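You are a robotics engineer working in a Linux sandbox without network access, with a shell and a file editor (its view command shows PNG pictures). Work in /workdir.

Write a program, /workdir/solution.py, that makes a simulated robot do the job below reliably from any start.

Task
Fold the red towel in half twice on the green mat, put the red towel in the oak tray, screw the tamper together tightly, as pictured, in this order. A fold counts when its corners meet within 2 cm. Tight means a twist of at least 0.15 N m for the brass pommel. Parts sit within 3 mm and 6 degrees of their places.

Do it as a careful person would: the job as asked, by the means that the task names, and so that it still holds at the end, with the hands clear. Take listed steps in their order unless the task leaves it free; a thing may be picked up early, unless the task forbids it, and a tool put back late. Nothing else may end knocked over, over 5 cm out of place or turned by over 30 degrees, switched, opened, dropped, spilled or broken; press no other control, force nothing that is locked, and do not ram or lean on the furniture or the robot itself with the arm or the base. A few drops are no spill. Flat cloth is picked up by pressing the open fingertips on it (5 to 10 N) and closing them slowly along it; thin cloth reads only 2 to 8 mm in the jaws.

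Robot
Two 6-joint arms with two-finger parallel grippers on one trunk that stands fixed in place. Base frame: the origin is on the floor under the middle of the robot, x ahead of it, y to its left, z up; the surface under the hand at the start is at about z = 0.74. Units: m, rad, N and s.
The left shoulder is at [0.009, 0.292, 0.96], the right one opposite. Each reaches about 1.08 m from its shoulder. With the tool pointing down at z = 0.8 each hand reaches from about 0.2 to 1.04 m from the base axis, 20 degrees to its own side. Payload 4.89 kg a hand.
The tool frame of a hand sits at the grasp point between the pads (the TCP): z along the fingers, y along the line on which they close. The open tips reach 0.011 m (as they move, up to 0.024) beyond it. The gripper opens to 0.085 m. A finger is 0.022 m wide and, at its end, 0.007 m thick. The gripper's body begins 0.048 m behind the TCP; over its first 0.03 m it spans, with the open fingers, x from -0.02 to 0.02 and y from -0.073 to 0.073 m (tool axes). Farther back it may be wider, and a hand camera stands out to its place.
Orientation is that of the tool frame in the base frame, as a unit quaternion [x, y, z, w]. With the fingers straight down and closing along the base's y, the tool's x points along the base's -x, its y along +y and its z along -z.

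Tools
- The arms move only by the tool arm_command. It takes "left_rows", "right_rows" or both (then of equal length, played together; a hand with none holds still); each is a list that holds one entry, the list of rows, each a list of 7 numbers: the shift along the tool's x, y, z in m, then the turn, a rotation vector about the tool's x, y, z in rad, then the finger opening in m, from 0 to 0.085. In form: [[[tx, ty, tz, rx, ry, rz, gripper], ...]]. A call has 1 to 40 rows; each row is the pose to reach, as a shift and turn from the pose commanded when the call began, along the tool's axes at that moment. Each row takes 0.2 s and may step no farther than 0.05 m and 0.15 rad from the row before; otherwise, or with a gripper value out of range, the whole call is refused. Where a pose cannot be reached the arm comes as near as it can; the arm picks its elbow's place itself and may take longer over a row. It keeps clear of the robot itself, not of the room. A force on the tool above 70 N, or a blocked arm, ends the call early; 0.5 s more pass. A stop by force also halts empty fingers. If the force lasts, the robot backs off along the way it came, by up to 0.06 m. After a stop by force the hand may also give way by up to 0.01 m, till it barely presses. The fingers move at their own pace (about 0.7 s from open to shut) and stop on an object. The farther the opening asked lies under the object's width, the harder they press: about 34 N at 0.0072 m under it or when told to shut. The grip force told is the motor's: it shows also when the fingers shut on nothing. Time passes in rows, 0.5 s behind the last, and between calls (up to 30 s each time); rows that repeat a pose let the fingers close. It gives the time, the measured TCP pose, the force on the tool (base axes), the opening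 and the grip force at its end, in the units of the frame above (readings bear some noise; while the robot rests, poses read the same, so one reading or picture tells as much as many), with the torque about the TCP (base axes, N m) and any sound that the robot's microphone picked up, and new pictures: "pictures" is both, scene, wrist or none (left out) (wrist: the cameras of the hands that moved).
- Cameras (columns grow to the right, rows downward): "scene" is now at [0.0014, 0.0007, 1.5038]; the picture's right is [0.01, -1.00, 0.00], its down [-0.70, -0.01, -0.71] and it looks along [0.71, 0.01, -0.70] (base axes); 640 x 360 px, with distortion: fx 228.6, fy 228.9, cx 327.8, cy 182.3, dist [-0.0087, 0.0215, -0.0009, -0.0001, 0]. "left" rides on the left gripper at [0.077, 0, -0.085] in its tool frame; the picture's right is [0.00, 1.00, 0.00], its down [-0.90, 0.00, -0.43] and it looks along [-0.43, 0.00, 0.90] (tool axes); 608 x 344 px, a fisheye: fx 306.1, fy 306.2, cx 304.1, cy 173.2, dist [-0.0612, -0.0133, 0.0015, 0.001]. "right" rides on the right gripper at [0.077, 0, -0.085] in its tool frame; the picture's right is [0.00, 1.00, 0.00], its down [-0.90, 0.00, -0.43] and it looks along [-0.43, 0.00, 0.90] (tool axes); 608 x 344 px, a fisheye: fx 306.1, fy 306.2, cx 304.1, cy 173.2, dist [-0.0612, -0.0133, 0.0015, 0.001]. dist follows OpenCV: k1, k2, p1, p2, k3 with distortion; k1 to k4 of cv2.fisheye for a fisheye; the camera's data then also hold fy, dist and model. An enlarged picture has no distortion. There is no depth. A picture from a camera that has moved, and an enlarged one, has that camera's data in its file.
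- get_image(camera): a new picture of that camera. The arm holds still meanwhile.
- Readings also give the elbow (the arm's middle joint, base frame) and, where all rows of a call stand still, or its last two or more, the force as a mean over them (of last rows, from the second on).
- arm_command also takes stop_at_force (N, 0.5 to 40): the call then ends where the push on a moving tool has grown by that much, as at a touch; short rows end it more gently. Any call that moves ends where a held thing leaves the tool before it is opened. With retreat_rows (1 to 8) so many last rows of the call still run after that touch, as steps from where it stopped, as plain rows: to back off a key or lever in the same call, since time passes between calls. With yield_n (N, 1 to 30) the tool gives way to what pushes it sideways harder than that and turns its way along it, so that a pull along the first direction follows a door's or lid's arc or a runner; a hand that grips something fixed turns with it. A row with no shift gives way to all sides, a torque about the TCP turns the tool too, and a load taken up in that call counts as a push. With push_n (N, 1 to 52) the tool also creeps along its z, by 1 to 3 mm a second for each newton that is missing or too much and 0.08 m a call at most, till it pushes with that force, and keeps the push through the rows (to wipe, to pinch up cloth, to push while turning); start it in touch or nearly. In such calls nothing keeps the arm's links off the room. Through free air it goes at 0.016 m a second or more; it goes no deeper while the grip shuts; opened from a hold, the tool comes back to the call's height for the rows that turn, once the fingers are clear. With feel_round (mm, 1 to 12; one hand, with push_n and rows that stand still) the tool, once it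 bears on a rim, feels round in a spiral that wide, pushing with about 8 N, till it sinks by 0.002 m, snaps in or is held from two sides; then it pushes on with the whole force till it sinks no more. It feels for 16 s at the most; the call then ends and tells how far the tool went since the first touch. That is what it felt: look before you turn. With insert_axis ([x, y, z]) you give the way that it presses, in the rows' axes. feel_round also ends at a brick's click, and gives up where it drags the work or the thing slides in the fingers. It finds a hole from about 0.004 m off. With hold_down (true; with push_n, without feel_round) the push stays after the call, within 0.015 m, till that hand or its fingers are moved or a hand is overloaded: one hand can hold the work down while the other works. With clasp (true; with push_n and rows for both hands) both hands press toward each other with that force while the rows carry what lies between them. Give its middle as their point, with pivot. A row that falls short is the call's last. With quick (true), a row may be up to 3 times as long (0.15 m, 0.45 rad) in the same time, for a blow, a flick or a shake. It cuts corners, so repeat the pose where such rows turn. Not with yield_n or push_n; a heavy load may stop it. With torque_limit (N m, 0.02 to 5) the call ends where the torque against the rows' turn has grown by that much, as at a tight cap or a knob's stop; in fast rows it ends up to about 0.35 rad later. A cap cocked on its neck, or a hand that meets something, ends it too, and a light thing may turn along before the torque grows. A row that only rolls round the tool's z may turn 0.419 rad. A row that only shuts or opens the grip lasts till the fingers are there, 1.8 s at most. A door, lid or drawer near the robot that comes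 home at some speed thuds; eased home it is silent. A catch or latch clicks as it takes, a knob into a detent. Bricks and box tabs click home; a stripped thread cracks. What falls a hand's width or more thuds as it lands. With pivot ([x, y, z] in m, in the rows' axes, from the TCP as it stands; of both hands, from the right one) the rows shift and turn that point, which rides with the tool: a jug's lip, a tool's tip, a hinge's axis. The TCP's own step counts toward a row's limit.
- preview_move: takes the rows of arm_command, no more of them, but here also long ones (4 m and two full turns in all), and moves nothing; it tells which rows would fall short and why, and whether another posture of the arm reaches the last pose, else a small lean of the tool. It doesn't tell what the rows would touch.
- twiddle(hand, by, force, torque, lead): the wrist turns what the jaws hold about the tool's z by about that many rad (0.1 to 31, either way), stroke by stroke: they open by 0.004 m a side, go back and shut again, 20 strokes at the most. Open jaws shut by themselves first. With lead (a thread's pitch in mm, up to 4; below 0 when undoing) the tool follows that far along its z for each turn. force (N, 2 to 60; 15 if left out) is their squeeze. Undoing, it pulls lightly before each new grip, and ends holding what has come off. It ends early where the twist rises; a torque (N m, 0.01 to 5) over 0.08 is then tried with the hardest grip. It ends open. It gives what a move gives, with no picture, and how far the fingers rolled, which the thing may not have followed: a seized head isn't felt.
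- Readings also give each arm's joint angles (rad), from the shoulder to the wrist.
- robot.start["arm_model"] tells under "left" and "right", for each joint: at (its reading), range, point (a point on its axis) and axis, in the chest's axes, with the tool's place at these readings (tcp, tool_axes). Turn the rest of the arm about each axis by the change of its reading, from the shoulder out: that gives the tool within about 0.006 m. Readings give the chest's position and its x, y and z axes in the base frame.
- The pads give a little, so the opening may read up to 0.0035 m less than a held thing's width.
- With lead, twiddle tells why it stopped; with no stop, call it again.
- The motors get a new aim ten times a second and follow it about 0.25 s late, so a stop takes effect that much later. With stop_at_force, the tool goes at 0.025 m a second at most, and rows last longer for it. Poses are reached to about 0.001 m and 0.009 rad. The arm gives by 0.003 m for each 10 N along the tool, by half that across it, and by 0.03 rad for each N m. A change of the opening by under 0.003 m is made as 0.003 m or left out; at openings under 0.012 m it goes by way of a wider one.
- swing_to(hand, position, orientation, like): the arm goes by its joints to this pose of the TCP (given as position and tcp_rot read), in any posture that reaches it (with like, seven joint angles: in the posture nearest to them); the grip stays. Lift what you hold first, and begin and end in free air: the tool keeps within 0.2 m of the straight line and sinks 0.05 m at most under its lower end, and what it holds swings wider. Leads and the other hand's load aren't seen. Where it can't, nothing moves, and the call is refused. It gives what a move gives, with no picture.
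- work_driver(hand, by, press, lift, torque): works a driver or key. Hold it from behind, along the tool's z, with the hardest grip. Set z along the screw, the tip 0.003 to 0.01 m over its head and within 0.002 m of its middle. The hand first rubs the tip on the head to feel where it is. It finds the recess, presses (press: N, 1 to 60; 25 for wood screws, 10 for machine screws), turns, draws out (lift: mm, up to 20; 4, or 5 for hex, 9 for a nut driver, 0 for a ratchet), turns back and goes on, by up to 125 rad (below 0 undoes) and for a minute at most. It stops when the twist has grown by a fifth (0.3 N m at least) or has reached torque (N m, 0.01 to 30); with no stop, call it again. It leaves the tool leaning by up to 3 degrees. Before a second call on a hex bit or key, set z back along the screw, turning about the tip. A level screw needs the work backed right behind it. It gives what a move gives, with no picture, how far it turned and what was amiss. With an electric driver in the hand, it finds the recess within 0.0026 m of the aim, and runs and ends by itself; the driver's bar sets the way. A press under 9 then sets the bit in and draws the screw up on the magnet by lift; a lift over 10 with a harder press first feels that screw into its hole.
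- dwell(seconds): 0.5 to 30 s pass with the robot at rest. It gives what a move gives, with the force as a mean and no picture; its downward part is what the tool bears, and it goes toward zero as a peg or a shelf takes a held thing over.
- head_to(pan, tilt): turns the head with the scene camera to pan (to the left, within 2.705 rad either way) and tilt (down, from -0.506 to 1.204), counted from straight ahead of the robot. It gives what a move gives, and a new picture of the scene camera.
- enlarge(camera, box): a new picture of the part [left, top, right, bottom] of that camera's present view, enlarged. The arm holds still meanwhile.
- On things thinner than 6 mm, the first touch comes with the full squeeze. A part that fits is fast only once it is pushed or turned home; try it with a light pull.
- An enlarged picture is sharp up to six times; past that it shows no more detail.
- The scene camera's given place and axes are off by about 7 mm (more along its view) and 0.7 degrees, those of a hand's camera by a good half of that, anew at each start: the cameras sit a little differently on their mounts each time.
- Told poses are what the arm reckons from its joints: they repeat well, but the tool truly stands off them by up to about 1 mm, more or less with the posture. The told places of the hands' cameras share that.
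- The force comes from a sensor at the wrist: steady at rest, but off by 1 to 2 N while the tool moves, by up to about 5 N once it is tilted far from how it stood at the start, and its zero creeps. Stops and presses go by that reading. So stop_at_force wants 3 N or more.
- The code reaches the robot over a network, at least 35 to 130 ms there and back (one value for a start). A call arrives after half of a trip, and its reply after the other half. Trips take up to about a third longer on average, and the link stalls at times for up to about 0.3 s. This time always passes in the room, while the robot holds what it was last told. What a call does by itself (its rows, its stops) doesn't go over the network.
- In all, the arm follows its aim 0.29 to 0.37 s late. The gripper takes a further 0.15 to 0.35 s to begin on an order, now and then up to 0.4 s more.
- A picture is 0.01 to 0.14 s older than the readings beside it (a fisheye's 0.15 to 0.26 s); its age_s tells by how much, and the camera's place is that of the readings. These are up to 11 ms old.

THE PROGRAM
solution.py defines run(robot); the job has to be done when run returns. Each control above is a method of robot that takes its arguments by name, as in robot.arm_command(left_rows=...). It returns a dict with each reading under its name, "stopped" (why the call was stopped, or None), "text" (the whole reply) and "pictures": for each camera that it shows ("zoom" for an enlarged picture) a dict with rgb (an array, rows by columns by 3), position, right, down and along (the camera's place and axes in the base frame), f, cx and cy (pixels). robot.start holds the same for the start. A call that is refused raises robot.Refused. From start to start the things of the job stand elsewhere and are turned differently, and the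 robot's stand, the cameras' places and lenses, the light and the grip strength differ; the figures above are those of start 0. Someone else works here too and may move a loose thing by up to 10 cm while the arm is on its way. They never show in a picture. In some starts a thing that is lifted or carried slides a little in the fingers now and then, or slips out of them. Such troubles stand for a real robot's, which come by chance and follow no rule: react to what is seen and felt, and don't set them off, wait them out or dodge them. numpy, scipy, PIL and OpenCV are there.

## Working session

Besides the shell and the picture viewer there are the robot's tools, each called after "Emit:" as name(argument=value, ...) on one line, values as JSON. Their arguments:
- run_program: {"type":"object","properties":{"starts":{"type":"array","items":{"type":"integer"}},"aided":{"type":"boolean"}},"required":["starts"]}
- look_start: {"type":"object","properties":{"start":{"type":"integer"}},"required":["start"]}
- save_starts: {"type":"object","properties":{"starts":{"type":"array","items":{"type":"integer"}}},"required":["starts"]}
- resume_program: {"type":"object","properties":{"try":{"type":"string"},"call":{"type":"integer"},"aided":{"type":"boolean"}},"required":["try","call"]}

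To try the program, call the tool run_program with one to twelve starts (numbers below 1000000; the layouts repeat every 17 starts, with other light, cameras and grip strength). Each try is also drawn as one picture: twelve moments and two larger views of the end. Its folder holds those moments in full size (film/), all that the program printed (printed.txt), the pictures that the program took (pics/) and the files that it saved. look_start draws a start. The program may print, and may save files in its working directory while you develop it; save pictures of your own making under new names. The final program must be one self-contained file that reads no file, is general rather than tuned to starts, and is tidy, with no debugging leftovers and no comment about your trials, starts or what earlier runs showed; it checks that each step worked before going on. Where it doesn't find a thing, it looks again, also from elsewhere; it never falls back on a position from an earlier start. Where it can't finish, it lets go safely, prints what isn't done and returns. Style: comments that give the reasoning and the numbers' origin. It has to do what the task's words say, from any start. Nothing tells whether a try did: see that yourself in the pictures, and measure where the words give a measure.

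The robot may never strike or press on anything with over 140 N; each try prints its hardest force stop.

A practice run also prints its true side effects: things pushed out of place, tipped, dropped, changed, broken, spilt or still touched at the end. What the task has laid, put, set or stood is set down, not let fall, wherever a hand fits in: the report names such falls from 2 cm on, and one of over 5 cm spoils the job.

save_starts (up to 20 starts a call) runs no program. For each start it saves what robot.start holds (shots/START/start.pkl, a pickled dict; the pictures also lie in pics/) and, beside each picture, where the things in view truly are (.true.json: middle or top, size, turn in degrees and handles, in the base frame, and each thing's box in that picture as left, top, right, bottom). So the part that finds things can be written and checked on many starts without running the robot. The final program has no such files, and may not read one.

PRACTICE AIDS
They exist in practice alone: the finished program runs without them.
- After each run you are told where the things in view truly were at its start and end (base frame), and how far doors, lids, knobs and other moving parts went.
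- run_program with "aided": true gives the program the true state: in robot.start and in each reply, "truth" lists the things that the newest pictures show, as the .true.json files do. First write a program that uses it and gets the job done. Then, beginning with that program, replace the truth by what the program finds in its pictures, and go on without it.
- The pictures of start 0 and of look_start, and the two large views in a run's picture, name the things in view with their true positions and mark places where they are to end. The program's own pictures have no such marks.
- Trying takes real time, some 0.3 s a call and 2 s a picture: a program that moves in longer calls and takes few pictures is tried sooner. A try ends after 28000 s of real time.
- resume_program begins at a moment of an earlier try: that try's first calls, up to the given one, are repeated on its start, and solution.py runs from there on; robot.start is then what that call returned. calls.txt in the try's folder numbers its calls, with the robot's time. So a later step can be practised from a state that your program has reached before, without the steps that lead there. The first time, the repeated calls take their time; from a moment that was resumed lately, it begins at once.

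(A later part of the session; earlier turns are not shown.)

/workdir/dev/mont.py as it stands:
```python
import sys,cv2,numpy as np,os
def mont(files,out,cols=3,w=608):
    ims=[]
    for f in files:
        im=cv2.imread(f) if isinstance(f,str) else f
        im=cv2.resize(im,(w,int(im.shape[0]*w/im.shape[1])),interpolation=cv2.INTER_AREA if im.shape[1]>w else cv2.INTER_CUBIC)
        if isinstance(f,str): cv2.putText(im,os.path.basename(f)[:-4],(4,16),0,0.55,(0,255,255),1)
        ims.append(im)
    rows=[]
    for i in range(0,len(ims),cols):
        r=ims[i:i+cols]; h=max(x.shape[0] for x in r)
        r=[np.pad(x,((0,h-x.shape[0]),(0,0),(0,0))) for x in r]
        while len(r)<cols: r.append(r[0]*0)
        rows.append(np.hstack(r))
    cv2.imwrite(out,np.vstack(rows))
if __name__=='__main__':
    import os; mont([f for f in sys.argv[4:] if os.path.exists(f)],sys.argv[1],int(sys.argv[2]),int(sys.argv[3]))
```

Emit:
run_program(starts=[326,327,328,329,330,331,332,333,334,335,336,337])

```text
start 326: the program ran to its end; ended at 623 s after 280 calls; force stops 0; side effects: none; picture: runs/094_start326/film.png
truly, at the start (base frame, m): red towel middle [0.783, -0.088, 0.763], its own corners [[0.728, -0.098, 0.743], [0.813, -0.185, 0.749], [0.817, -0.104, 0.795], [0.804, 0.027, 0.743]], 25% lying open; green mat top [0.745, -0.095, 0.742], turned -90.0 degrees; towel tray top [0.723, 0.239, 0.746], turned -91.0 degrees; tamping disc middle [1.057, -0.33, 0.777], turned -48.0 degrees; blue levelling collar middle [0.655, -0.357, 0.745], turned 100.0 degrees; walnut tamper grip middle [0.827, -0.474, 0.758], turned -178.0 degrees; brass pommel middle [0.758, -0.362, 0.749], turned -57.0 degrees; oak tray middle [0.723, 0.239, 0.754],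 turned -91.0 degrees; new seal middle [0.675, -0.503, 0.745], turned -90.0 degrees; brass crown disc middle [0.655, -0.581, 0.745], turned -90.0 degrees; cracked seal middle [0.76, -0.503, 0.745], turned -90.0 degrees; knurled nut middle [0.655, -0.653, 0.748], turned -90.0 degrees
truly, at the end (base frame, m): red towel middle [0.726, 0.238, 0.75], its own corners [[0.642, 0.178, 0.747], [0.641, 0.179, 0.748], [0.642, 0.182, 0.75], [0.641, 0.182, 0.755]], 26% lying open; green mat top [0.745, -0.095, 0.742], turned -90.0 degrees; towel tray top [0.723, 0.239, 0.746], turned -91.0 degrees; tamping disc middle [0.766, -0.051, 0.779], turned -150.0 degrees; blue levelling collar middle [0.765, -0.05, 0.762], turned -1.0 degrees; walnut tamper grip middle [0.765, -0.051, 0.785], turned 84.0 degrees; brass pommel middle [0.766, -0.051, 0.812], turned -169.0 degrees; leaflet middle [1.022, 0.033, 0.873], turned -99.0 degrees; oak tray middle [0.723, 0.239, 0.754], turned -91.0 degrees
Done: the towel lies folded in the tray, and the tamper is tight.

start 327: the program ran to its end; ended at 1258 s after 662 calls; force stops 0; side effects: none; picture: runs/094_start327/film.png
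truly, at the start (base frame, m): red towel middle [0.814, 0.034, 0.758], its own corners [[0.756, 0.031, 0.743], [0.75, -0.1, 0.745], [0.862, -0.028, 0.743], [0.876, 0.157, 0.743]], 29% lying open; green mat top [0.795, -0.045, 0.742], turned -90.0 degrees; towel tray top [0.862, 0.291, 0.746], turned -89.0 degrees; tamping disc middle [0.944, -0.343, 0.777], turned -36.0 degrees; blue levelling collar middle [0.841, -0.289, 0.745], turned -2.0 degrees; walnut tamper grip middle [0.728, -0.295, 0.758], turned -98.0 degrees; brass pommel middle [0.728, -0.355, 0.749], turned 122.0 degrees; new seal middle [0.725, -0.453, 0.745], turned -90.0 degrees; brass crown disc middle [0.705, -0.531, 0.745], turned -90.0 degrees; cracked seal middle [0.81, -0.453, 0.745], turned -90.0 degrees; knurled nut middle [0.705, -0.603, 0.748], turned -90.0 degrees; yellow tray middle [0.77, -0.71, 0.751], turned -90.0 degrees
truly, at the end (base frame, m): red towel middle [0.854, 0.275, 0.752], its own corners [[0.772, 0.237, 0.747], [0.774, 0.217, 0.751], [0.784, 0.21, 0.751], [0.79, 0.211, 0.763]], 26% lying open; green mat top [0.795, -0.045, 0.742], turned -90.0 degrees; towel tray top [0.862, 0.291, 0.746], turned -89.0 degrees; tamping disc middle [0.817, -0.004, 0.779], turned -94.0 degrees; blue levelling collar middle [0.817, -0.004, 0.762], turned -67.0 degrees; walnut tamper grip middle [0.817, -0.004, 0.785], turned -164.0 degrees; brass pommel middle [0.817, -0.004, 0.812], turned 36.0 degrees; oak tray middle [0.862, 0.291, 0.754], turned -89.0 degrees; leaflet middle [1.164, -0.165, 0.873], turned -89.0 degrees
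the brass pommel slipped out of the fingers; trying again
Done: the towel lies folded in the tray, and the tamper is tight.

start 328: the program ran to its end; ended at 1727 s after 931 calls; force stops 0; side effects: none; picture: runs/094_start328/film.png
truly, at the start (base frame, m): red towel middle [0.772, -0.002, 0.76], its own corners [[0.697, -0.026, 0.743], [0.777, -0.102, 0.748], [0.811, -0.078, 0.743], [0.759, 0.121, 0.744]], 25% lying open; green mat top [0.745, 0.005, 0.742], turned -90.0 degrees; towel tray top [0.755, 0.342, 0.746], turned -92.0 degrees; tamping disc middle [0.908, -0.184, 0.778], turned -156.0 degrees; blue levelling collar middle [0.783, -0.266, 0.745], turned -76.0 degrees; walnut tamper grip middle [0.86, -0.334, 0.758], turned 15.0 degrees; brass pommel middle [0.614, -0.304, 0.749], turned 46.0 degrees; oak tray middle [0.755, 0.342, 0.754], turned -92.0 degrees; new seal middle [0.675, -0.403, 0.745], turned -90.0 degrees; brass crown disc middle [0.655, -0.481, 0.745], turned -90.0 degrees; cracked seal middle [0.76, -0.403, 0.745], turned -90.0 degrees; knurled nut middle [0.655, -0.553, 0.748], turned -90.0 degrees
truly, at the end (base frame, m): red towel middle [0.748, 0.334, 0.75], its own corners [[0.671, 0.279, 0.763], [0.67, 0.28, 0.763], [0.663, 0.274, 0.747], [0.67, 0.284, 0.749]], 27% lying open; green mat top [0.745, 0.005, 0.742], turned -90.0 degrees; towel tray top [0.755, 0.342, 0.746], turned -92.0 degrees; tamping disc middle [0.76, 0.043, 0.779], turned 143.0 degrees; blue levelling collar middle [0.761, 0.043, 0.762], turned -136.0 degrees; walnut tamper grip middle [0.76, 0.043, 0.785], turned -38.0 degrees; brass pommel middle [0.76, 0.043, 0.812], turned -13.0 degrees; oak tray middle [0.755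, 0.342, 0.754], turned -92.0 degrees; leaflet middle [1.106, -0.061, 0.873], turned -86.0 degrees
the first fold is askew; trying again
the towel slipped out of the fingers; trying again
Done: the towel lies folded in the tray, and the tamper is tight.

start 329: the program ran to its end; ended at 432 s after 213 calls; force stops 0; side effects: none; picture: runs/094_start329/film.png
truly, at the start (base frame, m): red towel middle [0.882, 0.06, 0.76], its own corners [[0.809, 0.048, 0.745], [0.879, -0.044, 0.746], [0.907, -0.039, 0.745], [0.905, 0.193, 0.743]], 25% lying open; green mat top [0.845, 0.005, 0.742], turned -90.0 degrees; towel tray top [0.863, 0.351, 0.746], turned -93.0 degrees; tamping disc middle [1.043, -0.284, 0.777], turned -63.0 degrees; blue levelling collar middle [0.881, -0.296, 0.745], turned -7.0 degrees; walnut tamper grip middle [0.73, -0.26, 0.758], turned 67.0 degrees; brass pommel middle [0.763, -0.333, 0.749], turned 57.0 degrees; new seal middle [0.775, -0.403, 0.745], turned -90.0 degrees; brass crown disc middle [0.755, -0.481, 0.745], turned -90.0 degrees; knurled nut middle [0.755, -0.553, 0.748], turned -90.0 degrees
truly, at the end (base frame, m): red towel middle [0.857, 0.35, 0.75], its own corners [[0.777, 0.41, 0.758], [0.776, 0.406, 0.761], [0.78, 0.414, 0.747], [0.777, 0.414, 0.748]], 26% lying open; green mat top [0.845, 0.005, 0.742], turned -90.0 degrees; towel tray top [0.863, 0.351, 0.746], turned -93.0 degrees; tamping disc middle [1.095, -0.284, 0.777], turned -55.0 degrees; blue levelling collar middle [0.881, -0.296, 0.745], turned -7.0 degrees; walnut tamper grip middle [0.73, -0.26, 0.758], turned 67.0 degrees; brass pommel middle [0.763, -0.333, 0.749], turned 57.0 degrees; leaflet middle [1.109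, -0.57, 0.873], turned -90.0 degrees; oak tray middle [0.863, 0.351, 0.754], turned -93.0 degrees; cracked seal middle [0.86, -0.403, 0.745], turned -90.0 degrees; new seal middle [0.775, -0.403, 0.745], turned -90.0 degrees; yellow tray middle [0.82, -0.66, 0.751], turned -90.0 degrees; leaflet middle [1.14, 0.083, 0.873], turned -89.0 degrees
the tamping disc was not gripped; trying again
the tamping disc was not gripped; trying again
Not finished (the tamping disc is not to be found within reach): the tamper is not screwed together.

start 330: the program ran to its end; ended at 1059 s after 531 calls; force stops 0; side effects: none; picture: runs/094_start330/film.png
truly, at the start (base frame, m): red towel middle [0.746, 0.007, 0.762], its own corners [[0.693, -0.021, 0.743], [0.791, -0.085, 0.749], [0.799, -0.05, 0.743], [0.687, 0.12, 0.744]], 22% lying open; green mat top [0.745, 0.005, 0.742], turned -90.0 degrees; towel tray top [0.707, 0.329, 0.746], turned -93.0 degrees; tamping disc middle [0.657, -0.235, 0.777], turned -125.0 degrees; blue levelling collar middle [0.998, -0.165, 0.745], turned 75.0 degrees; walnut tamper grip middle [0.841, -0.295, 0.758], turned 47.0 degrees; brass pommel middle [0.597, -0.343, 0.749], turned -39.0 degrees; oak tray middle [0.707, 0.329, 0.754], turned -93.0 degrees; new seal middle [0.675, -0.403, 0.745], turned -90.0 degrees; brass crown disc middle [0.655, -0.481, 0.745], turned -90.0 degrees; cracked seal middle [0.76, -0.403, 0.745], turned -90.0 degrees
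truly, at the end (base frame, m): red towel middle [0.709, 0.33, 0.75], its own corners [[0.636, 0.399, 0.764], [0.635, 0.395, 0.762], [0.631, 0.399, 0.747], [0.637, 0.397, 0.749]], 26% lying open; green mat top [0.745, 0.005, 0.742], turned -90.0 degrees; towel tray top [0.707, 0.329, 0.746], turned -93.0 degrees; tamping disc middle [0.763, 0.045, 0.779], turned -172.0 degrees; blue levelling collar middle [0.763, 0.045, 0.762], turned 30.0 degrees; walnut tamper grip middle [0.763, 0.045, 0.785], turned 7.0 degrees; brass pommel middle [0.763, 0.045, 0.812], turned -85.0 degrees; oak tray middle [0.707, 0.329, 0.754], turned -93.0 degrees; leaflet middle [1.059, 0.101, 0.873], turned -89.0 degrees
Done: the towel lies folded in the tray, and the tamper is tight.

start 331: the program ran to its end; ended at 4165 s after 2230 calls; force stops 0; side effects: none; picture: runs/094_start331/film.png
truly, at the start (base frame, m): red towel middle [0.763, 0.007, 0.76], its own corners [[0.69, 0.002, 0.743], [0.752, -0.091, 0.747], [0.785, -0.05, 0.771], [0.826, 0.122, 0.743]], 24% lying open; green mat top [0.745, 0.005, 0.742], turned -90.0 degrees; towel tray top [0.713, 0.328, 0.746], turned -91.0 degrees; tamping disc middle [0.917, -0.284, 0.777], turned 153.0 degrees; blue levelling collar middle [0.752, -0.317, 0.745], turned -62.0 degrees; walnut tamper grip middle [0.836, -0.266, 0.758], turned -44.0 degrees; brass pommel middle [0.679, -0.235, 0.749], turned -20.0 degrees; oak tray middle [0.713, 0.328, 0.754], turned -91.0 degrees; new seal middle [0.675, -0.403, 0.745], turned -90.0 degrees; brass crown disc middle [0.655, -0.481, 0.745], turned -90.0 degrees
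truly, at the end (base frame, m): red towel middle [0.715, 0.332, 0.752], its own corners [[0.626, 0.287, 0.763], [0.63, 0.283, 0.762], [0.624, 0.282, 0.747], [0.649, 0.285, 0.749]], 27% lying open; green mat top [0.745, 0.005, 0.742], turned -90.0 degrees; towel tray top [0.713, 0.328, 0.746], turned -91.0 degrees; tamping disc middle [0.763, 0.044, 0.779], turned -49.0 degrees; blue levelling collar middle [0.763, 0.044, 0.762], turned 8.0 degrees; walnut tamper grip middle [0.764, 0.044, 0.785], turned -55.0 degrees; brass pommel middle [0.763, 0.044, 0.812], turned 166.0 degrees; oak tray middle [0.713, 0.328, 0.754], turned -91.0 degrees; leaflet middle [1.097, -0.111, 0.873], turned -97.0 degrees
the towel does not lie folded in the tray; trying again
the second fold is askew; trying again
the first fold is askew; trying again
the blue collar slipped out of the fingers; trying again
the blue collar slipped out of the fingers; trying again
the walnut grip slipped out of the fingers; trying again
Done: the towel lies folded in the tray, and the tamper is tight.

start 332: the program ran to its end; ended at 904 s after 452 calls; force stops 0; side effects: none; picture: runs/094_start332/film.png
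truly, at the start (base frame, m): red towel middle [0.766, 0.001, 0.758], its own corners [[0.706, 0.003, 0.743], [0.702, -0.126, 0.745], [0.819, -0.067, 0.743], [0.793, 0.129, 0.743]], 28% lying open; green mat top [0.745, 0.005, 0.742], turned -90.0 degrees; towel tray top [0.799, 0.342, 0.746], turned -86.0 degrees; tamping disc middle [0.94, -0.198, 0.777], turned -71.0 degrees; blue levelling collar middle [0.773, -0.303, 0.745], turned 172.0 degrees; walnut tamper grip middle [0.651, -0.27, 0.758], turned 45.0 degrees; brass pommel middle [1.046, -0.179, 0.749], turned 30.0 degrees; new seal middle [0.675, -0.403, 0.745], turned -90.0 degrees; cracked seal middle [0.76, -0.403, 0.745], turned -90.0 degrees; oak tray middle [0.799, 0.342, 0.754], turned -86.0 degrees; brass crown disc middle [0.655, -0.481, 0.745], turned -90.0 degrees; knurled nut middle [0.655, -0.553, 0.748], turned -90.0 degrees
truly, at the end (base frame, m): red towel middle [0.797, 0.348, 0.751], its own corners [[0.706, 0.391, 0.755], [0.708, 0.393, 0.747], [0.713, 0.399, 0.762], [0.715, 0.404, 0.754]], 26% lying open; green mat top [0.745, 0.005, 0.742], turned -90.0 degrees; towel tray top [0.799, 0.342, 0.746], turned -86.0 degrees; tamping disc middle [0.764, 0.045, 0.779], turned -112.0 degrees; blue levelling collar middle [0.764, 0.045, 0.762], turned 135.0 degrees; walnut tamper grip middle [0.764, 0.045, 0.785], turned -5.0 degrees; brass pommel middle [0.764, 0.045, 0.812], turned -36.0 degrees; leaflet middle [1.046, 0.118, 0.873], turned -93.0 degrees; oak tray middle [0.799, 0.342, 0.754], turned -86.0 degrees
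Done: the towel lies folded in the tray, and the tamper is tight.

start 333: the program ran to its end; ended at 3161 s after 1674 calls; force stops 0; side effects: none; picture: runs/094_start333/film.png
truly, at the start (base frame, m): red towel middle [0.903, 0.003, 0.763], its own corners [[0.847, -0.022, 0.743], [0.929, -0.102, 0.761], [0.949, -0.042, 0.749], [0.892, 0.107, 0.743]], 22% lying open; green mat top [0.845, 0.005, 0.742], turned -90.0 degrees; towel tray top [0.828, 0.324, 0.746], turned -89.0 degrees; tamping disc middle [0.976, -0.301, 0.777], turned 133.0 degrees; blue levelling collar middle [0.875, -0.304, 0.745], turned -64.0 degrees; walnut tamper grip middle [0.783, -0.327, 0.758], turned 38.0 degrees; brass pommel middle [0.75, -0.262, 0.749], turned -146.0 degrees; new seal middle [0.775, -0.403, 0.745], turned -90.0 degrees; brass crown disc middle [0.755, -0.481, 0.745], turned -90.0 degrees; cracked seal middle [0.86, -0.403, 0.745], turned -90.0 degrees; knurled nut middle [0.755, -0.553, 0.748], turned -90.0 degrees; yellow tray middle [0.82, -0.66, 0.751], turned -90.0 degrees; oak tray middle [0.828, 0.324, 0.754], turned -89.0 degrees
truly, at the end (base frame, m): red towel middle [0.822, 0.326, 0.75], its own corners [[0.736, 0.273, 0.763], [0.742, 0.277, 0.765], [0.742, 0.262, 0.749], [0.74, 0.272, 0.748]], 26% lying open; green mat top [0.845, 0.005, 0.742], turned -90.0 degrees; towel tray top [0.828, 0.324, 0.746], turned -89.0 degrees; tamping disc middle [0.814, 0.018, 0.779], turned 53.0 degrees; blue levelling collar middle [0.814, 0.019, 0.762], turned -155.0 degrees; walnut tamper grip middle [0.814, 0.018, 0.785], turned -56.0 degrees; brass pommel middle [0.814, 0.018, 0.812], turned 107.0 degrees; oak tray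 middle [0.828, 0.324, 0.754], turned -89.0 degrees; leaflet middle [1.178, -0.121, 0.873], turned -100.0 degrees; new seal middle [0.775, -0.403, 0.745], turned -90.0 degrees; cracked seal middle [0.86, -0.403, 0.745], turned -90.0 degrees
the towel slipped out of the fingers; trying again
the towel's layers have slid apart; trying again
the first fold is askew; trying again
the first fold is askew; trying again
the second fold is askew; trying again
the second fold is askew; trying again
the towel slipped out of the fingers; trying again
the tamping disc slipped out of the fingers; trying again
Done: the towel lies folded in the tray, and the tamper is tight.

start 334: the program ran to its end; ended at 634 s after 305 calls; force stops 0; side effects: none; picture: runs/094_start334/film.png
truly, at the start (base frame, m): red towel middle [0.776, -0.03, 0.76], its own corners [[0.72, -0.046, 0.743], [0.806, -0.128, 0.749], [0.827, -0.101, 0.743], [0.73, 0.079, 0.743]], 22% lying open; green mat top [0.795, -0.045, 0.742], turned -90.0 degrees; towel tray top [0.856, 0.287, 0.746], turned -92.0 degrees; tamping disc middle [0.894, -0.356, 0.777], turned -170.0 degrees; blue levelling collar middle [0.952, -0.129, 0.747], turned 16.0 degrees; walnut tamper grip middle [0.786, -0.31, 0.758], turned -46.0 degrees; brass pommel middle [0.683, -0.333, 0.749], turned 114.0 degrees; new seal middle [0.725, -0.453, 0.745], turned -90.0 degrees; brass crown disc middle [0.705, -0.531, 0.745], turned -90.0 degrees; cracked seal middle [0.81, -0.453, 0.745], turned -90.0 degrees; knurled nut middle [0.705, -0.603, 0.748], turned -90.0 degrees; oak tray middle [0.856, 0.287, 0.754], turned -92.0 degrees; yellow tray middle [0.77, -0.71, 0.751], turned -90.0 degrees
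truly, at the end (base frame, m): red towel middle [0.856, 0.292, 0.75], its own corners [[0.771, 0.239, 0.747], [0.771, 0.241, 0.756], [0.771, 0.239, 0.758], [0.769, 0.243, 0.758]], 26% lying open; green mat top [0.795, -0.045, 0.742], turned -90.0 degrees; towel tray top [0.856, 0.287, 0.746], turned -92.0 degrees; tamping disc middle [0.815, -0.006, 0.779], turned 121.0 degrees; blue levelling collar middle [0.815, -0.006, 0.762], turned -64.0 degrees; walnut tamper grip middle [0.815, -0.007, 0.785], turned -119.0 degrees; brass pommel middle [0.815, -0.006, 0.812], turned 33.0 degrees; oak tray middle [0.856, 0.287, 0.754], turned -92.0 degrees; leaflet middle [1.119, -0.146, 0.873], turned -94.0 degrees
Done: the towel lies folded in the tray, and the tamper is tight.

start 335: the program ran to its end; ended at 3464 s after 1866 calls; force stops 0; side effects: none; picture: runs/094_start335/film.png
truly, at the start (base frame, m): red towel middle [0.784, -0.039, 0.759], its own corners [[0.705, -0.056, 0.747], [0.779, -0.14, 0.748], [0.804, -0.127, 0.743], [0.795, 0.085, 0.743]], 22% lying open; green mat top [0.745, -0.045, 0.742], turned -90.0 degrees; towel tray top [0.725, 0.304, 0.746], turned -92.0 degrees; tamping disc middle [0.622, -0.355, 0.777], turned -159.0 degrees; blue levelling collar middle [1.004, -0.252, 0.745], turned -12.0 degrees; walnut tamper grip middle [0.878, -0.34, 0.758], turned -83.0 degrees; brass pommel middle [0.747, -0.323, 0.749], turned 40.0 degrees; oak tray middle [0.725, 0.304, 0.754], turned -92.0 degrees; new seal middle [0.675, -0.453, 0.745], turned -90.0 degrees; brass crown disc middle [0.655, -0.531, 0.745], turned -90.0 degrees; knurled nut middle [0.655, -0.603, 0.748], turned -90.0 degrees; cracked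 seal middle [0.76, -0.453, 0.745], turned -90.0 degrees; leaflet middle [1.055, 0.032, 0.873], turned -75.0 degrees
truly, at the end (base frame, m): red towel middle [0.724, 0.313, 0.753], its own corners [[0.641, 0.257, 0.751], [0.644, 0.255, 0.753], [0.633, 0.267, 0.748], [0.635, 0.268, 0.754]], 25% lying open; green mat top [0.745, -0.045, 0.742], turned -90.0 degrees; towel tray top [0.725, 0.304, 0.746], turned -92.0 degrees; tamping disc middle [0.766, -0.004, 0.779], turned 169.0 degrees; blue levelling collar middle [0.766, -0.004, 0.762], turned -47.0 degrees; walnut tamper grip middle [0.766, -0.005, 0.785], turned -116.0 degrees; brass pommel middle [0.766, -0.004, 0.812], turned -1.0 degrees; leaflet middle [1.055, 0.032, 0.873], turned -75.0 degrees; oak tray middle [0.725, 0.304, 0.754], turned -92.0 degrees
the towel does not lie folded in the tray; trying again
the second fold is askew; trying again
the towel does not lie folded in the tray; trying again
the towel slipped out of the fingers; trying again
the towel does not lie folded in the tray; trying again
the brass pommel slipped out of the fingers; trying again
Done: the towel lies folded in the tray, and the tamper is tight.

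start 336: the program ran to its end; ended at 729 s after 340 calls; force stops 0; side effects: none; picture: runs/094_start336/film.png
truly, at the start (base frame, m): red towel middle [0.768, -0.094, 0.766], its own corners [[0.71, -0.116, 0.747], [0.8, -0.196, 0.75], [0.831, -0.125, 0.743], [0.717, 0.011, 0.743]], 20% lying open; green mat top [0.745, -0.095, 0.742], turned -90.0 degrees; towel tray top [0.715, 0.236, 0.746], turned -85.0 degrees; tamping disc middle [0.911, -0.353, 0.777], turned -77.0 degrees; blue levelling collar middle [0.708, -0.376, 0.745], turned 58.0 degrees; walnut tamper grip middle [0.837, -0.388, 0.758], turned 56.0 degrees; brass pommel middle [0.606, -0.437, 0.749], turned 25.0 degrees; oak tray middle [0.715, 0.236, 0.754], turned -85.0 degrees; new seal middle [0.675, -0.503, 0.745], turned -90.0 degrees; brass crown disc middle [0.655, -0.581, 0.745], turned -90.0 degrees; knurled nut middle [0.655, -0.653, 0.748], turned -90.0 degrees; cracked seal middle [0.76, -0.503, 0.745], turned -90.0 degrees
truly, at the end (base frame, m): red towel middle [0.712, 0.235, 0.75], its own corners [[0.635, 0.163, 0.749], [0.636, 0.171, 0.759], [0.648, 0.163, 0.754], [0.644, 0.167, 0.758]], 27% lying open; green mat top [0.745, -0.095, 0.742], turned -90.0 degrees; towel tray top [0.715, 0.236, 0.746], turned -85.0 degrees; tamping disc middle [0.78, -0.044, 0.779], turned 156.0 degrees; blue levelling collar middle [0.78, -0.044, 0.762], turned 4.0 degrees; walnut tamper grip middle [0.779, -0.043, 0.785], turned -51.0 degrees; brass pommel middle [0.78, -0.044, 0.812], turned -79.0 degrees; leaflet middle [1.04, 0.007, 0.873], turned -79.0 degrees; oak tray middle [0.715, 0.236, 0.754], turned -85.0 degrees
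the blue collar slipped out of the fingers; trying again
Done: the towel lies folded in the tray, and the tamper is tight.

start 337: the program ran to its end; ended at 650 s after 303 calls; force stops 0; side effects: none; picture: runs/094_start337/film.png
truly, at the start (base frame, m): red towel middle [0.731, 0.002, 0.76], its own corners [[0.675, -0.051, 0.745], [0.786, -0.076, 0.746], [0.798, -0.062, 0.743], [0.667, 0.106, 0.744]], 22% lying open; towel tray top [0.725, 0.335, 0.746], turned -96.0 degrees; tamping disc middle [0.909, -0.269, 0.777], turned 93.0 degrees; blue levelling collar middle [0.765, -0.276, 0.745], turned 75.0 degrees; walnut tamper grip middle [0.688, -0.272, 0.758], turned -161.0 degrees; brass pommel middle [0.859, -0.342, 0.749], turned 149.0 degrees; new seal middle [0.675, -0.403, 0.745], turned -90.0 degrees; brass crown disc middle [0.655, -0.481, 0.745], turned -90.0 degrees; oak tray middle [0.725, 0.335, 0.754], turned -96.0 degrees; knurled nut middle [0.655, -0.553, 0.748], turned -90.0 degrees; cracked seal middle [0.76, -0.403, 0.745], turned -90.0 degrees
truly, at the end (base frame, m): red towel middle [0.727, 0.349, 0.75], its own corners [[0.654, 0.419, 0.758], [0.65, 0.413, 0.757], [0.655, 0.418, 0.747], [0.647, 0.412, 0.752]], 26% lying open; green mat top [0.745, 0.005, 0.742], turned -90.0 degrees; towel tray top [0.725, 0.335, 0.746], turned -96.0 degrees; tamping disc middle [0.767, 0.042, 0.779], turned 28.0 degrees; blue levelling collar middle [0.767, 0.042, 0.762], turned 9.0 degrees; walnut tamper grip middle [0.767, 0.042, 0.785], turned 125.0 degrees; brass pommel middle [0.767, 0.042, 0.812], turned 72.0 degrees; oak tray middle [0.725, 0.335, 0.754], turned -96.0 degrees; leaflet middle [1.099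, -0.112, 0.873], turned -104.0 degrees
Done: the towel lies folded in the tray, and the tamper is tight.
```

```bash
cd /workdir; tail -42 runs/094_start329/calls.txt | tr '\n' ';'; ls runs/094_start329/pics/*.png | tail -14 | xargs -n1 basename | tr '\n' ' '; sed -n '1,215p' dev/q_tamper.py | grep -v "^\s*\(LOG\|TW\|ST\|SAVE\|SEEN\)("
```

```text
172 343.7 s arm_command;173 345.6 s arm_command;174 347.3 s arm_command;175 350.3 s arm_command;176 352.1 s arm_command;177 355.9 s arm_command;178 358.2 s arm_command;179 359.9 s arm_command;180 361.0 s arm_command;181 362.5 s arm_command;182 365.4 s arm_command;183 367.2 s arm_command;184 369.1 s arm_command;185 370.8 s arm_command;186 374.2 s arm_command;187 377.3 s arm_command;188 379.5 s arm_command;189 382.2 s arm_command;190 383.9 s arm_command;191 386.6 s arm_command;192 387.7 s arm_command;193 389.6 s arm_command;194 391.5 s arm_command;195 393.4 s arm_command;196 395.1 s arm_command;197 398.1 s arm_command;198 399.2 s arm_command;199 401.9 s arm_command;200 404.0 s arm_command;201 406.0 s arm_command;202 407.7 s arm_command;203 410.7 s arm_command;204 411.8 s arm_command;205 415.5 s arm_command;206 418.3 s arm_command;207 420.4 s arm_command;208 422.1 s arm_command;209 426.9 s arm_command;210 428.2 s arm_command;211 429.3 s arm_command;212 430.6 s arm_command;213 431.7 s arm_command;232_right.png 233_right.png 234_right.png 235_right.png 237_right.png 238_right.png 239_right.png 240_right.png 241_right.png 244_right.png 245_right.png 246_right.png 247_right.png 248_right.png 

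# ---------------------------------------------------------------------------- handling the parts

def grip_pose(sight, yaw=0.0, nod=0.0, lift=0.0, gap=None):
    """Puts the part between the pads, 5 mm from their ends, with the fingers at least 2 mm above its floor.
    A nodding finger reaches lowest with one edge, so that side of the pads takes an upright part; one that
    is to be turned over is taken with the other side, which will be the low one afterwards."""
    rot, reach = down(yaw, nod), finger_reach(sight.part.width)
    side = np.clip(0.03 * nod, -0.007, 0.007) if sight.upright else -0.007 * nod
    position = sight.point - rot.apply([side, 0, reach - 0.005])
    lowest = position[2] + rot.apply([[-0.011, 0, reach], [0.011, 0, reach]])[:, 2].min()
    return position + (max(0, sight.floor + 0.002 - lowest) + lift) * UP, rot, gap


def opening(part):
    """Leaves 9 mm a side, three times the cameras' error."""
    return np.clip(part.width + 0.018, 0.036, 0.085)


def shut_on(arms, parts, hand="right"):
    """Shuts the jaws and tells whether they hold one of these parts. The pads give by up to 3.5 mm;
    a part on its head is met where it is narrower still."""
    arms.go(hand, gap=0, settle=4)
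    return any(-0.006 < arms.width(hand) - part.width < 0.002 for part in parts)


def lower(arms, pose, tries=3):
    """Goes gently toward the pose until something is touched, and tells how far short of it that was.
    The force reading is noisy in motion, so a touch counts once it repeats."""
    height = np.inf
    for _ in range(tries):
        stopped = arms.go("right", *pose, step=0.004, stop_at_force=4)["stopped"]
        before, height = height, arms.measured("right")[0][2]
        if not stopped or before - height < 0.003:
            break
    return height - pose[0][2]


def withdraw(arms, gap):
    """Lets go, and rises till the fingertips would pass over the stud."""
    arms.go("right", gap=gap, settle=2)
    arms.go("right", at(arms.pos["right"], max(MAT + 0.125, arms.pos["right"][2])))


def haul(arms, part, *poses):
    """Carries a part through these poses, and checks that it is still in the fingers."""
    for _ in range(2):
        reply = arms.follow(*[{"right": pose} for pose in poses], step=0.03, settle=1)
        if reply["stopped"]:
            arms.go("right", settle=2)
        if arms.width("right") < 0.6 * part.width:
            raise Mishap(f"the {part.name} slipped out of the fingers")
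        if not reply["stopped"]:
            break


def roll(arms, angle, gap, **options):
    """Turns the right hand about its own axis, clockwise from above for a positive angle."""
    shares = np.linspace(0, 1, int(abs(angle) / 0.35) + 2)[1:]
    arms.gap["right"], arms.rot["right"] = gap, arms.rot["right"] * Rot.from_rotvec([0, 0, angle])
    rows = [[0, 0, 0, 0, 0, k * angle, gap] for k in np.r_[shares, 1]]
    return arms.take_reply(arms.robot.arm_command(right_rows=[rows], **options))


def face(arms, yaw):
    """Turns the hand to this yaw by way of yaw 0, the middle of the wrist's range."""
    now = heading(-arms.rot["right"].apply([1, 0, 0]))
    if abs(wrap(yaw) - now) > 2.6:
        arms.go("right", rot=Rot.from_rotvec(-now * UP) * arms.rot["right"])


# ---------------------------------------------------------------------------- assembling the tamper

PARTS = (DISC, COLLAR, GRIP, POMMEL)            # from the bottom up, as the card pictures them
LEVELS = np.array([0.015, 0.025, 0.061, 0.080])    # the stack's shoulder with one to four of them
LEAD = 0.00125      # the stud is an M8
TIGHT = 0.25        # N m: the 0.15 asked for, with room for the torque reading's noise of 0.03


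class Tamper:
    """Builds the tamper on the emptied mat with the right hand. After any mishap it finds the stack
    anew and feels how far it has got, so nothing rests on what an attempt was meant to do."""

    def __init__(self, cell):
        self.cell, self.arms, self.model = cell, cell.arms, cell.arms.model["right"]
        self.axis = None        # where the stud stands
        self.count = 0          # parts in the stack
        self.last = {}          # where each part that has been handled was last known to be
        self.views = []         # the latest overview
        self.found = None       # the latest thing found
        self.doubted = []       # finds that led to a mishap

    def build(self):
        sure = False
        while len(self.doubted) < 14:
            try:
                if not sure:
                    self.stand_stack()
                sure, self.count = True, self.feel_stack()
                if self.count == len(PARTS):
                    return self.screw_down()
                self.put_on(PARTS[self.count])
            except Mishap as mishap:
                print(f"{mishap}; trying again")
                withdraw(self.arms, min(self.arms.width("right") + 0.02, 0.085))
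                self.doubted.append(self.found)
                sure = False
        raise Trouble("too many attempts went wrong")

    # -- finding

    def overview(self, shift):
        """Four pictures that show the mat and the table to its right, nearly all of it twice."""
        cell, arms, self.views = self.cell, self.arms, []
        arms.go("right", at(arms.pos["right"], max(arms.pos["right"][2], MAT + 0.16)), gap=0.085)
        face(arms, 0)
        for along, across, height in ((-0.08, -0.06, 0.28), (0.1, -0.16, 0.3), (0.05, -0.34, 0.3), (-0.11, -0.3, 0.26)):
            pose = arms.pose("right", at(cell.mat.point(along, across) + shift, TABLE + height), 0, 0.085)
            self.views.append(cell.view("right", arms.go("right", *pose, settle=1, pictures="wrist")["pictures"]["right"]))
        cell.white = np.add(mat_tint(self.views[0].rgb), [0.25, 0.17])      # the mat's own tint, taken off

    def stance(self, sight):
        """The yaw and nod for a grip: jaws across a lying part and clear of the stack, and as upright as
        the reach allows. The yaw changes with each mishap, in case a finger met a neighbour."""
        ahead = heading(sight.point[:2] - self.model.points[0][:2])
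        wish = ahead + (0, 0.8, -0.8, 1.5)[len(self.doubted) % 4]
        yaws = heading(sight.axis) + np.array([0, np.pi]) if sight.lying else ahead + np.arange(-1.6, 1.61, 0.2)
        to_stack = self.axis - sight.point[:2] if self.axis is not None else np.ones(2)
        crowded = 0.03 < np.linalg.norm(to_stack) < 0.11
        choices = [(abs(wrap(yaw - wish)) + 4 * abs(nod) + 8 * crowded * abs(np.sin(yaw - heading(to_stack))), yaw, nod)
                   for yaw in yaws for nod in np.arange(-0.6, 0.61, 0.05)]
        for _, yaw, nod in sorted(choices):
            if all(self.model.reaches(*grip_pose(sight, yaw, nod, lift)[:2]) for lift in (0, 0.1)):
                return yaw, nod
        raise Mishap(f"the {sight.part.name} is out of reach")

    def look_closely(self, sight, stance=(0, 0)):
        """Brings the open hand over the part and fits it again there, since it may have been moved."""
        arms, part = self.arms, sight.part
        clear = 0.105 if sight.raised else max(part.height + 0.022, 0.055)
        above = grip_pose(sight, *stance, TABLE + clear - sight.point[2], 0.085)
        face(arms, stance[0])
        reply = arms.follow({"right": (at(above[0], max(above[0][2], MAT + 0.125)), *above[1:])}, {"right": above},
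                            settle=1, pictures="wrist")
        view = self.cell.view("right", reply["pictures"]["right"])
        patch = Patch(view, self.cell.white, part, sight.point[:2], [0.14] * 2, 0.001, sight.raised)
        seen = fit([patch], sight, self.axes(part), 0.02)
        if seen.score < (0.3 if part is DISC or sight.raised else 0.5):
            raise Mishap(f"the {part.name} is not where it was")
        return seen

    def odds(self, sight):
        """A part is likeliest near where it last was, or else near the mat. A find that has led to a
        mishap, such as a washer of the wrong width, counts for less each time."""
        xy, last = sight.point[:2], self.axis if sight.raised else self.last.get(sight.part)
        last, pull = (self.cell.mat.centre, 0.3) if last is None else (last, 0.6)
        doubts = sum(other.part is sight.part and np.linalg.norm(other.point - sight.point) < 0.012 for other in self.doubted)
        return sight.score - pull * np.linalg.norm(xy - last) - 0.2 * doubts

    def axes(self, part):
        """A part that has been handled may have fallen over."""
        return part.axes() if part in self.last else [UP]

    def find(self, *looks):
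        """Looks for any of these (part, how far it is raised), from elsewhere each time."""
        absent = []
        for shift in ((0, 0), (0.03, 0.05), (-0.03, -0.06), (0.08, 0), (0, 0.15)):
            self.overview(shift)
            sights = [sight for part, raised in looks
                      for sight in sightings(self.cell, self.views, part, self.axes(part), raised)
                      if all(np.linalg.norm(sight.point - point) > 0.012 for point in absent)]
            if sights:
                sight = max(sights, key=self.odds)
                with contextlib.suppress(Mishap):
                    self.found = self.look_closely(sight, self.stance(sight))
                    return self.found
                absent.append(sight.point)
        raise Trouble(f"the {looks[0][0].name} is not to be found within reach")

    def free_spot(self, wish, sight, probes=((0, 0),)):
        """The bare place on the mat nearest to `wish` where the hand can stand upright and turn; the part's
        own place counts as bare and is preferred. `probes` are offsets that have to be bare as well."""
        mat = self.cell.mat
        plan = Plan(mat.centre, mat.half + 0.02, MAT, 0.004)
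        green = np.any([is_green(view.sample(plan.points)) for view in self.views], 0)
        from_own = np.linalg.norm(plan.xy - sight.point[:2], axis=-1)
        taken = morph(~green & (mat.depth(plan.xy) > 0.006) & (from_own > 0.04), cv2.MORPH_OPEN, 1)
        # The hand's body reaches 0.073 m from its axis.
        room = ndimage.distance_transform_edt(~taken) * plan.res if taken.any() else np.ones(taken.shape)
        room = np.min([ndimage.shift(room, np.array(probe) / plan.res, order=0, mode="nearest") for probe in probes], 0)
        cost = (np.linalg.norm(plan.xy - wish, axis=-1) - 0.06 * (from_own < 0.004) + 10 * np.maximum(0.075 - room, 0)
                + 10 * np.maximum(0.065 - mat.depth(plan.xy), 0)
                + 10 * np.maximum(np.linalg.norm(plan.xy - self.model.points[0][:2], axis=-1) - 0.875, 0))
        return plan.xy.reshape(-1, 2)[cost.argmin()]

    # -- moving

    def grip(self, sight, yaw, nod, parts=None):
        """Goes down round the part from above it and shuts the jaws."""
        arms, parts = self.arms, parts or [sight.part]
        self.last[sight.part] = sight.point[:2]
        gap = max(map(opening, parts))
        arms.go("right", at(grip_pose(sight, yaw, nod)[0], arms.pos["right"][2]), down(yaw, nod), gap, settle=1)
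        if lower(arms, grip_pose(sight, yaw, nod)) > 0.003:
            raise Mishap(f"a finger met something beside the {sight.part.name}")
        if not shut_on(arms, parts):
            raise Mishap(f"the {sight.part.name} was not gripped")

    def shift(self, sight, goal, rot, lift):
        """Carries the gripped part, round the stack if need be, and sets it down as `goal`."""
```

```bash
cd /workdir; python3 dev/mont.py dev/m.png 4 400 $(ls runs/094_start329/pics/*.png | tail -16)
```

```text
(no output)
```

View /workdir/dev/m.png

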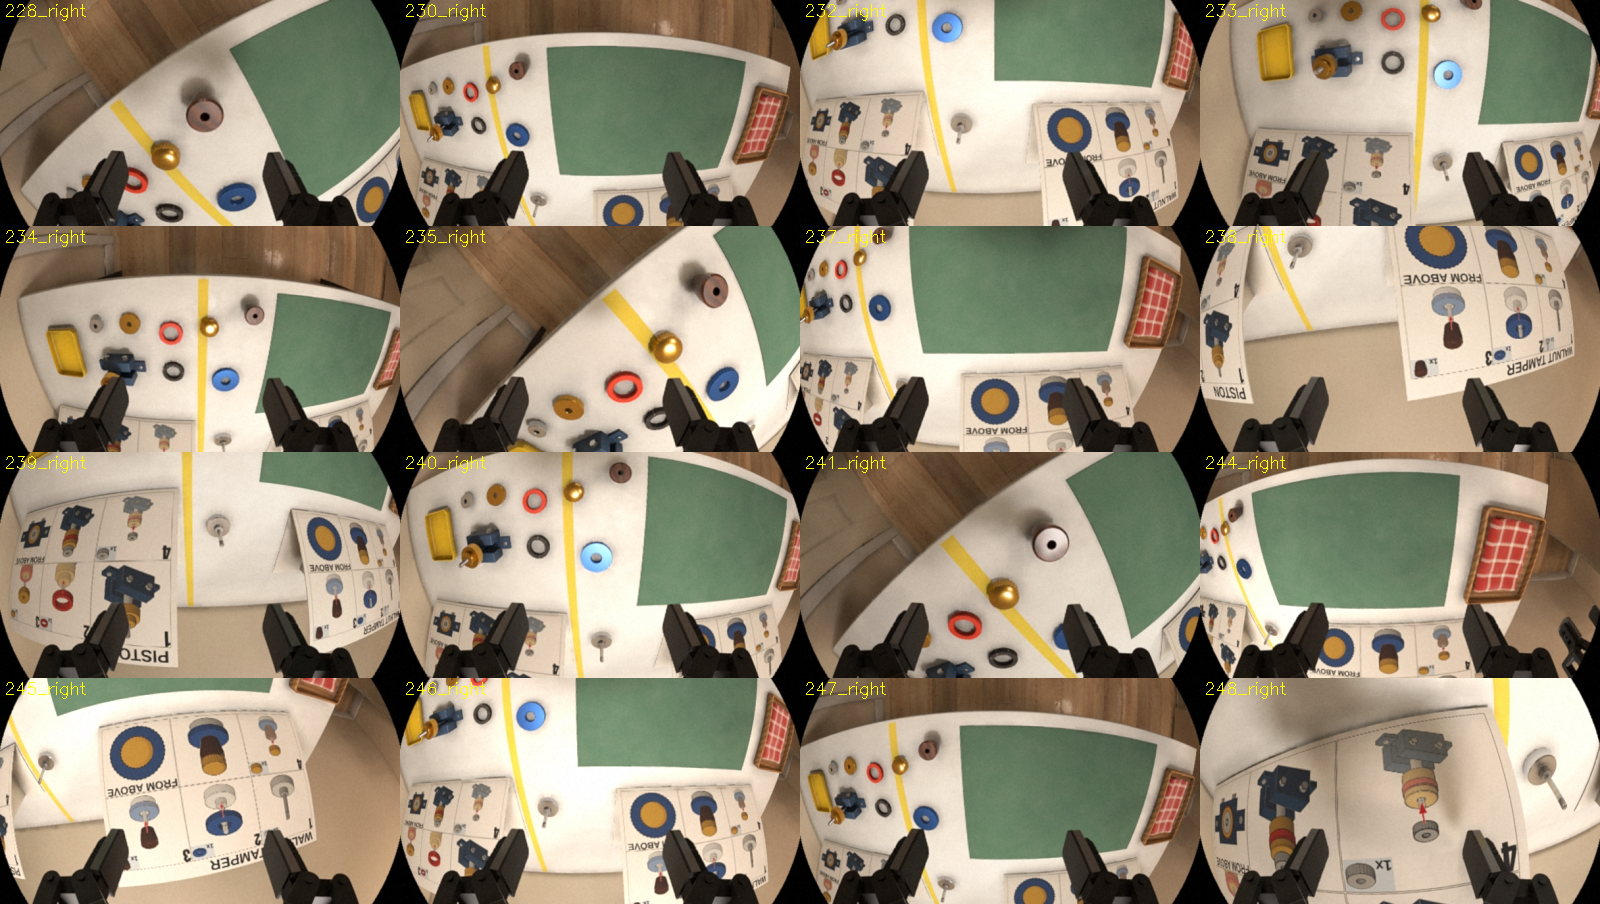

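```bash
cd /workdir; python3 - <<'E'
import numpy as np
C={326:[[642,178,747],[641,179,748],[642,182,750],[641,182,755]],327:[[772,237,747],[774,217,751],[784,210,751],[790,211,763]],328:[[671,279,763],[670,280,763],[663,274,747],[670,284,749]],329:[[777,410,758],[776,406,761],[780,414,747],[777,414,748]],330:[[636,399,764],[635,395,762],[631,399,747],[637,397,749]],331:[[626,287,763],[630,283,762],[624,282,747],[649,285,749]],332:[[706,391,755],[708,393,747],[713,399,762],[715,404,754]],333:[[736,273,763],[742,277,765],[742,262,749],[740,272,748]],334:[[771,239,747],[771,241,756],[771,239,758],[769,243,758]],335:[[641,257,751],[644,255,753],[633,267,748],[635,268,754]],336:[[635,163,749],[636,171,759],[648,163,754],[644,167,758]],337:[[654,419,758],[650,413,757],[655,418,747],[647,412,752]]}
for k,c in C.items():
    c=np.array(c); d=c[:,None]-c; print(k,'3D %.0f plan %.0f'%(np.linalg.norm(d,axis=-1).max(),np.linalg.norm(d[...,:2],axis=-1).max()),end=' | ')
E
echo; cmp solution.py runs/094_start337/solution.py && echo same-as-tested; grep -c "open(\|imwrite\|truth\|LOG(" solution.py; grep -n "open(\|imwrite\|truth\|LOG(" solution.py | cut -c1-90
```

```text
326 3D 9 plan 4 | 327 3D 35 plan 32 | 328 3D 19 plan 12 | 329 3D 17 plan 9 | 330 3D 18 plan 6 | 331 3D 27 plan 25 | 332 3D 17 plan 16 | 333 3D 22 plan 15 | 334 3D 12 plan 4 | 335 3D 17 plan 16 | 336 3D 15 plan 14 | 337 3D 12 plan 10 | 
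same-as-tested
3
965:def lies_open(sheet):
991:        if lies_open(sheet):
1016:                if lies_open(sheet):
```

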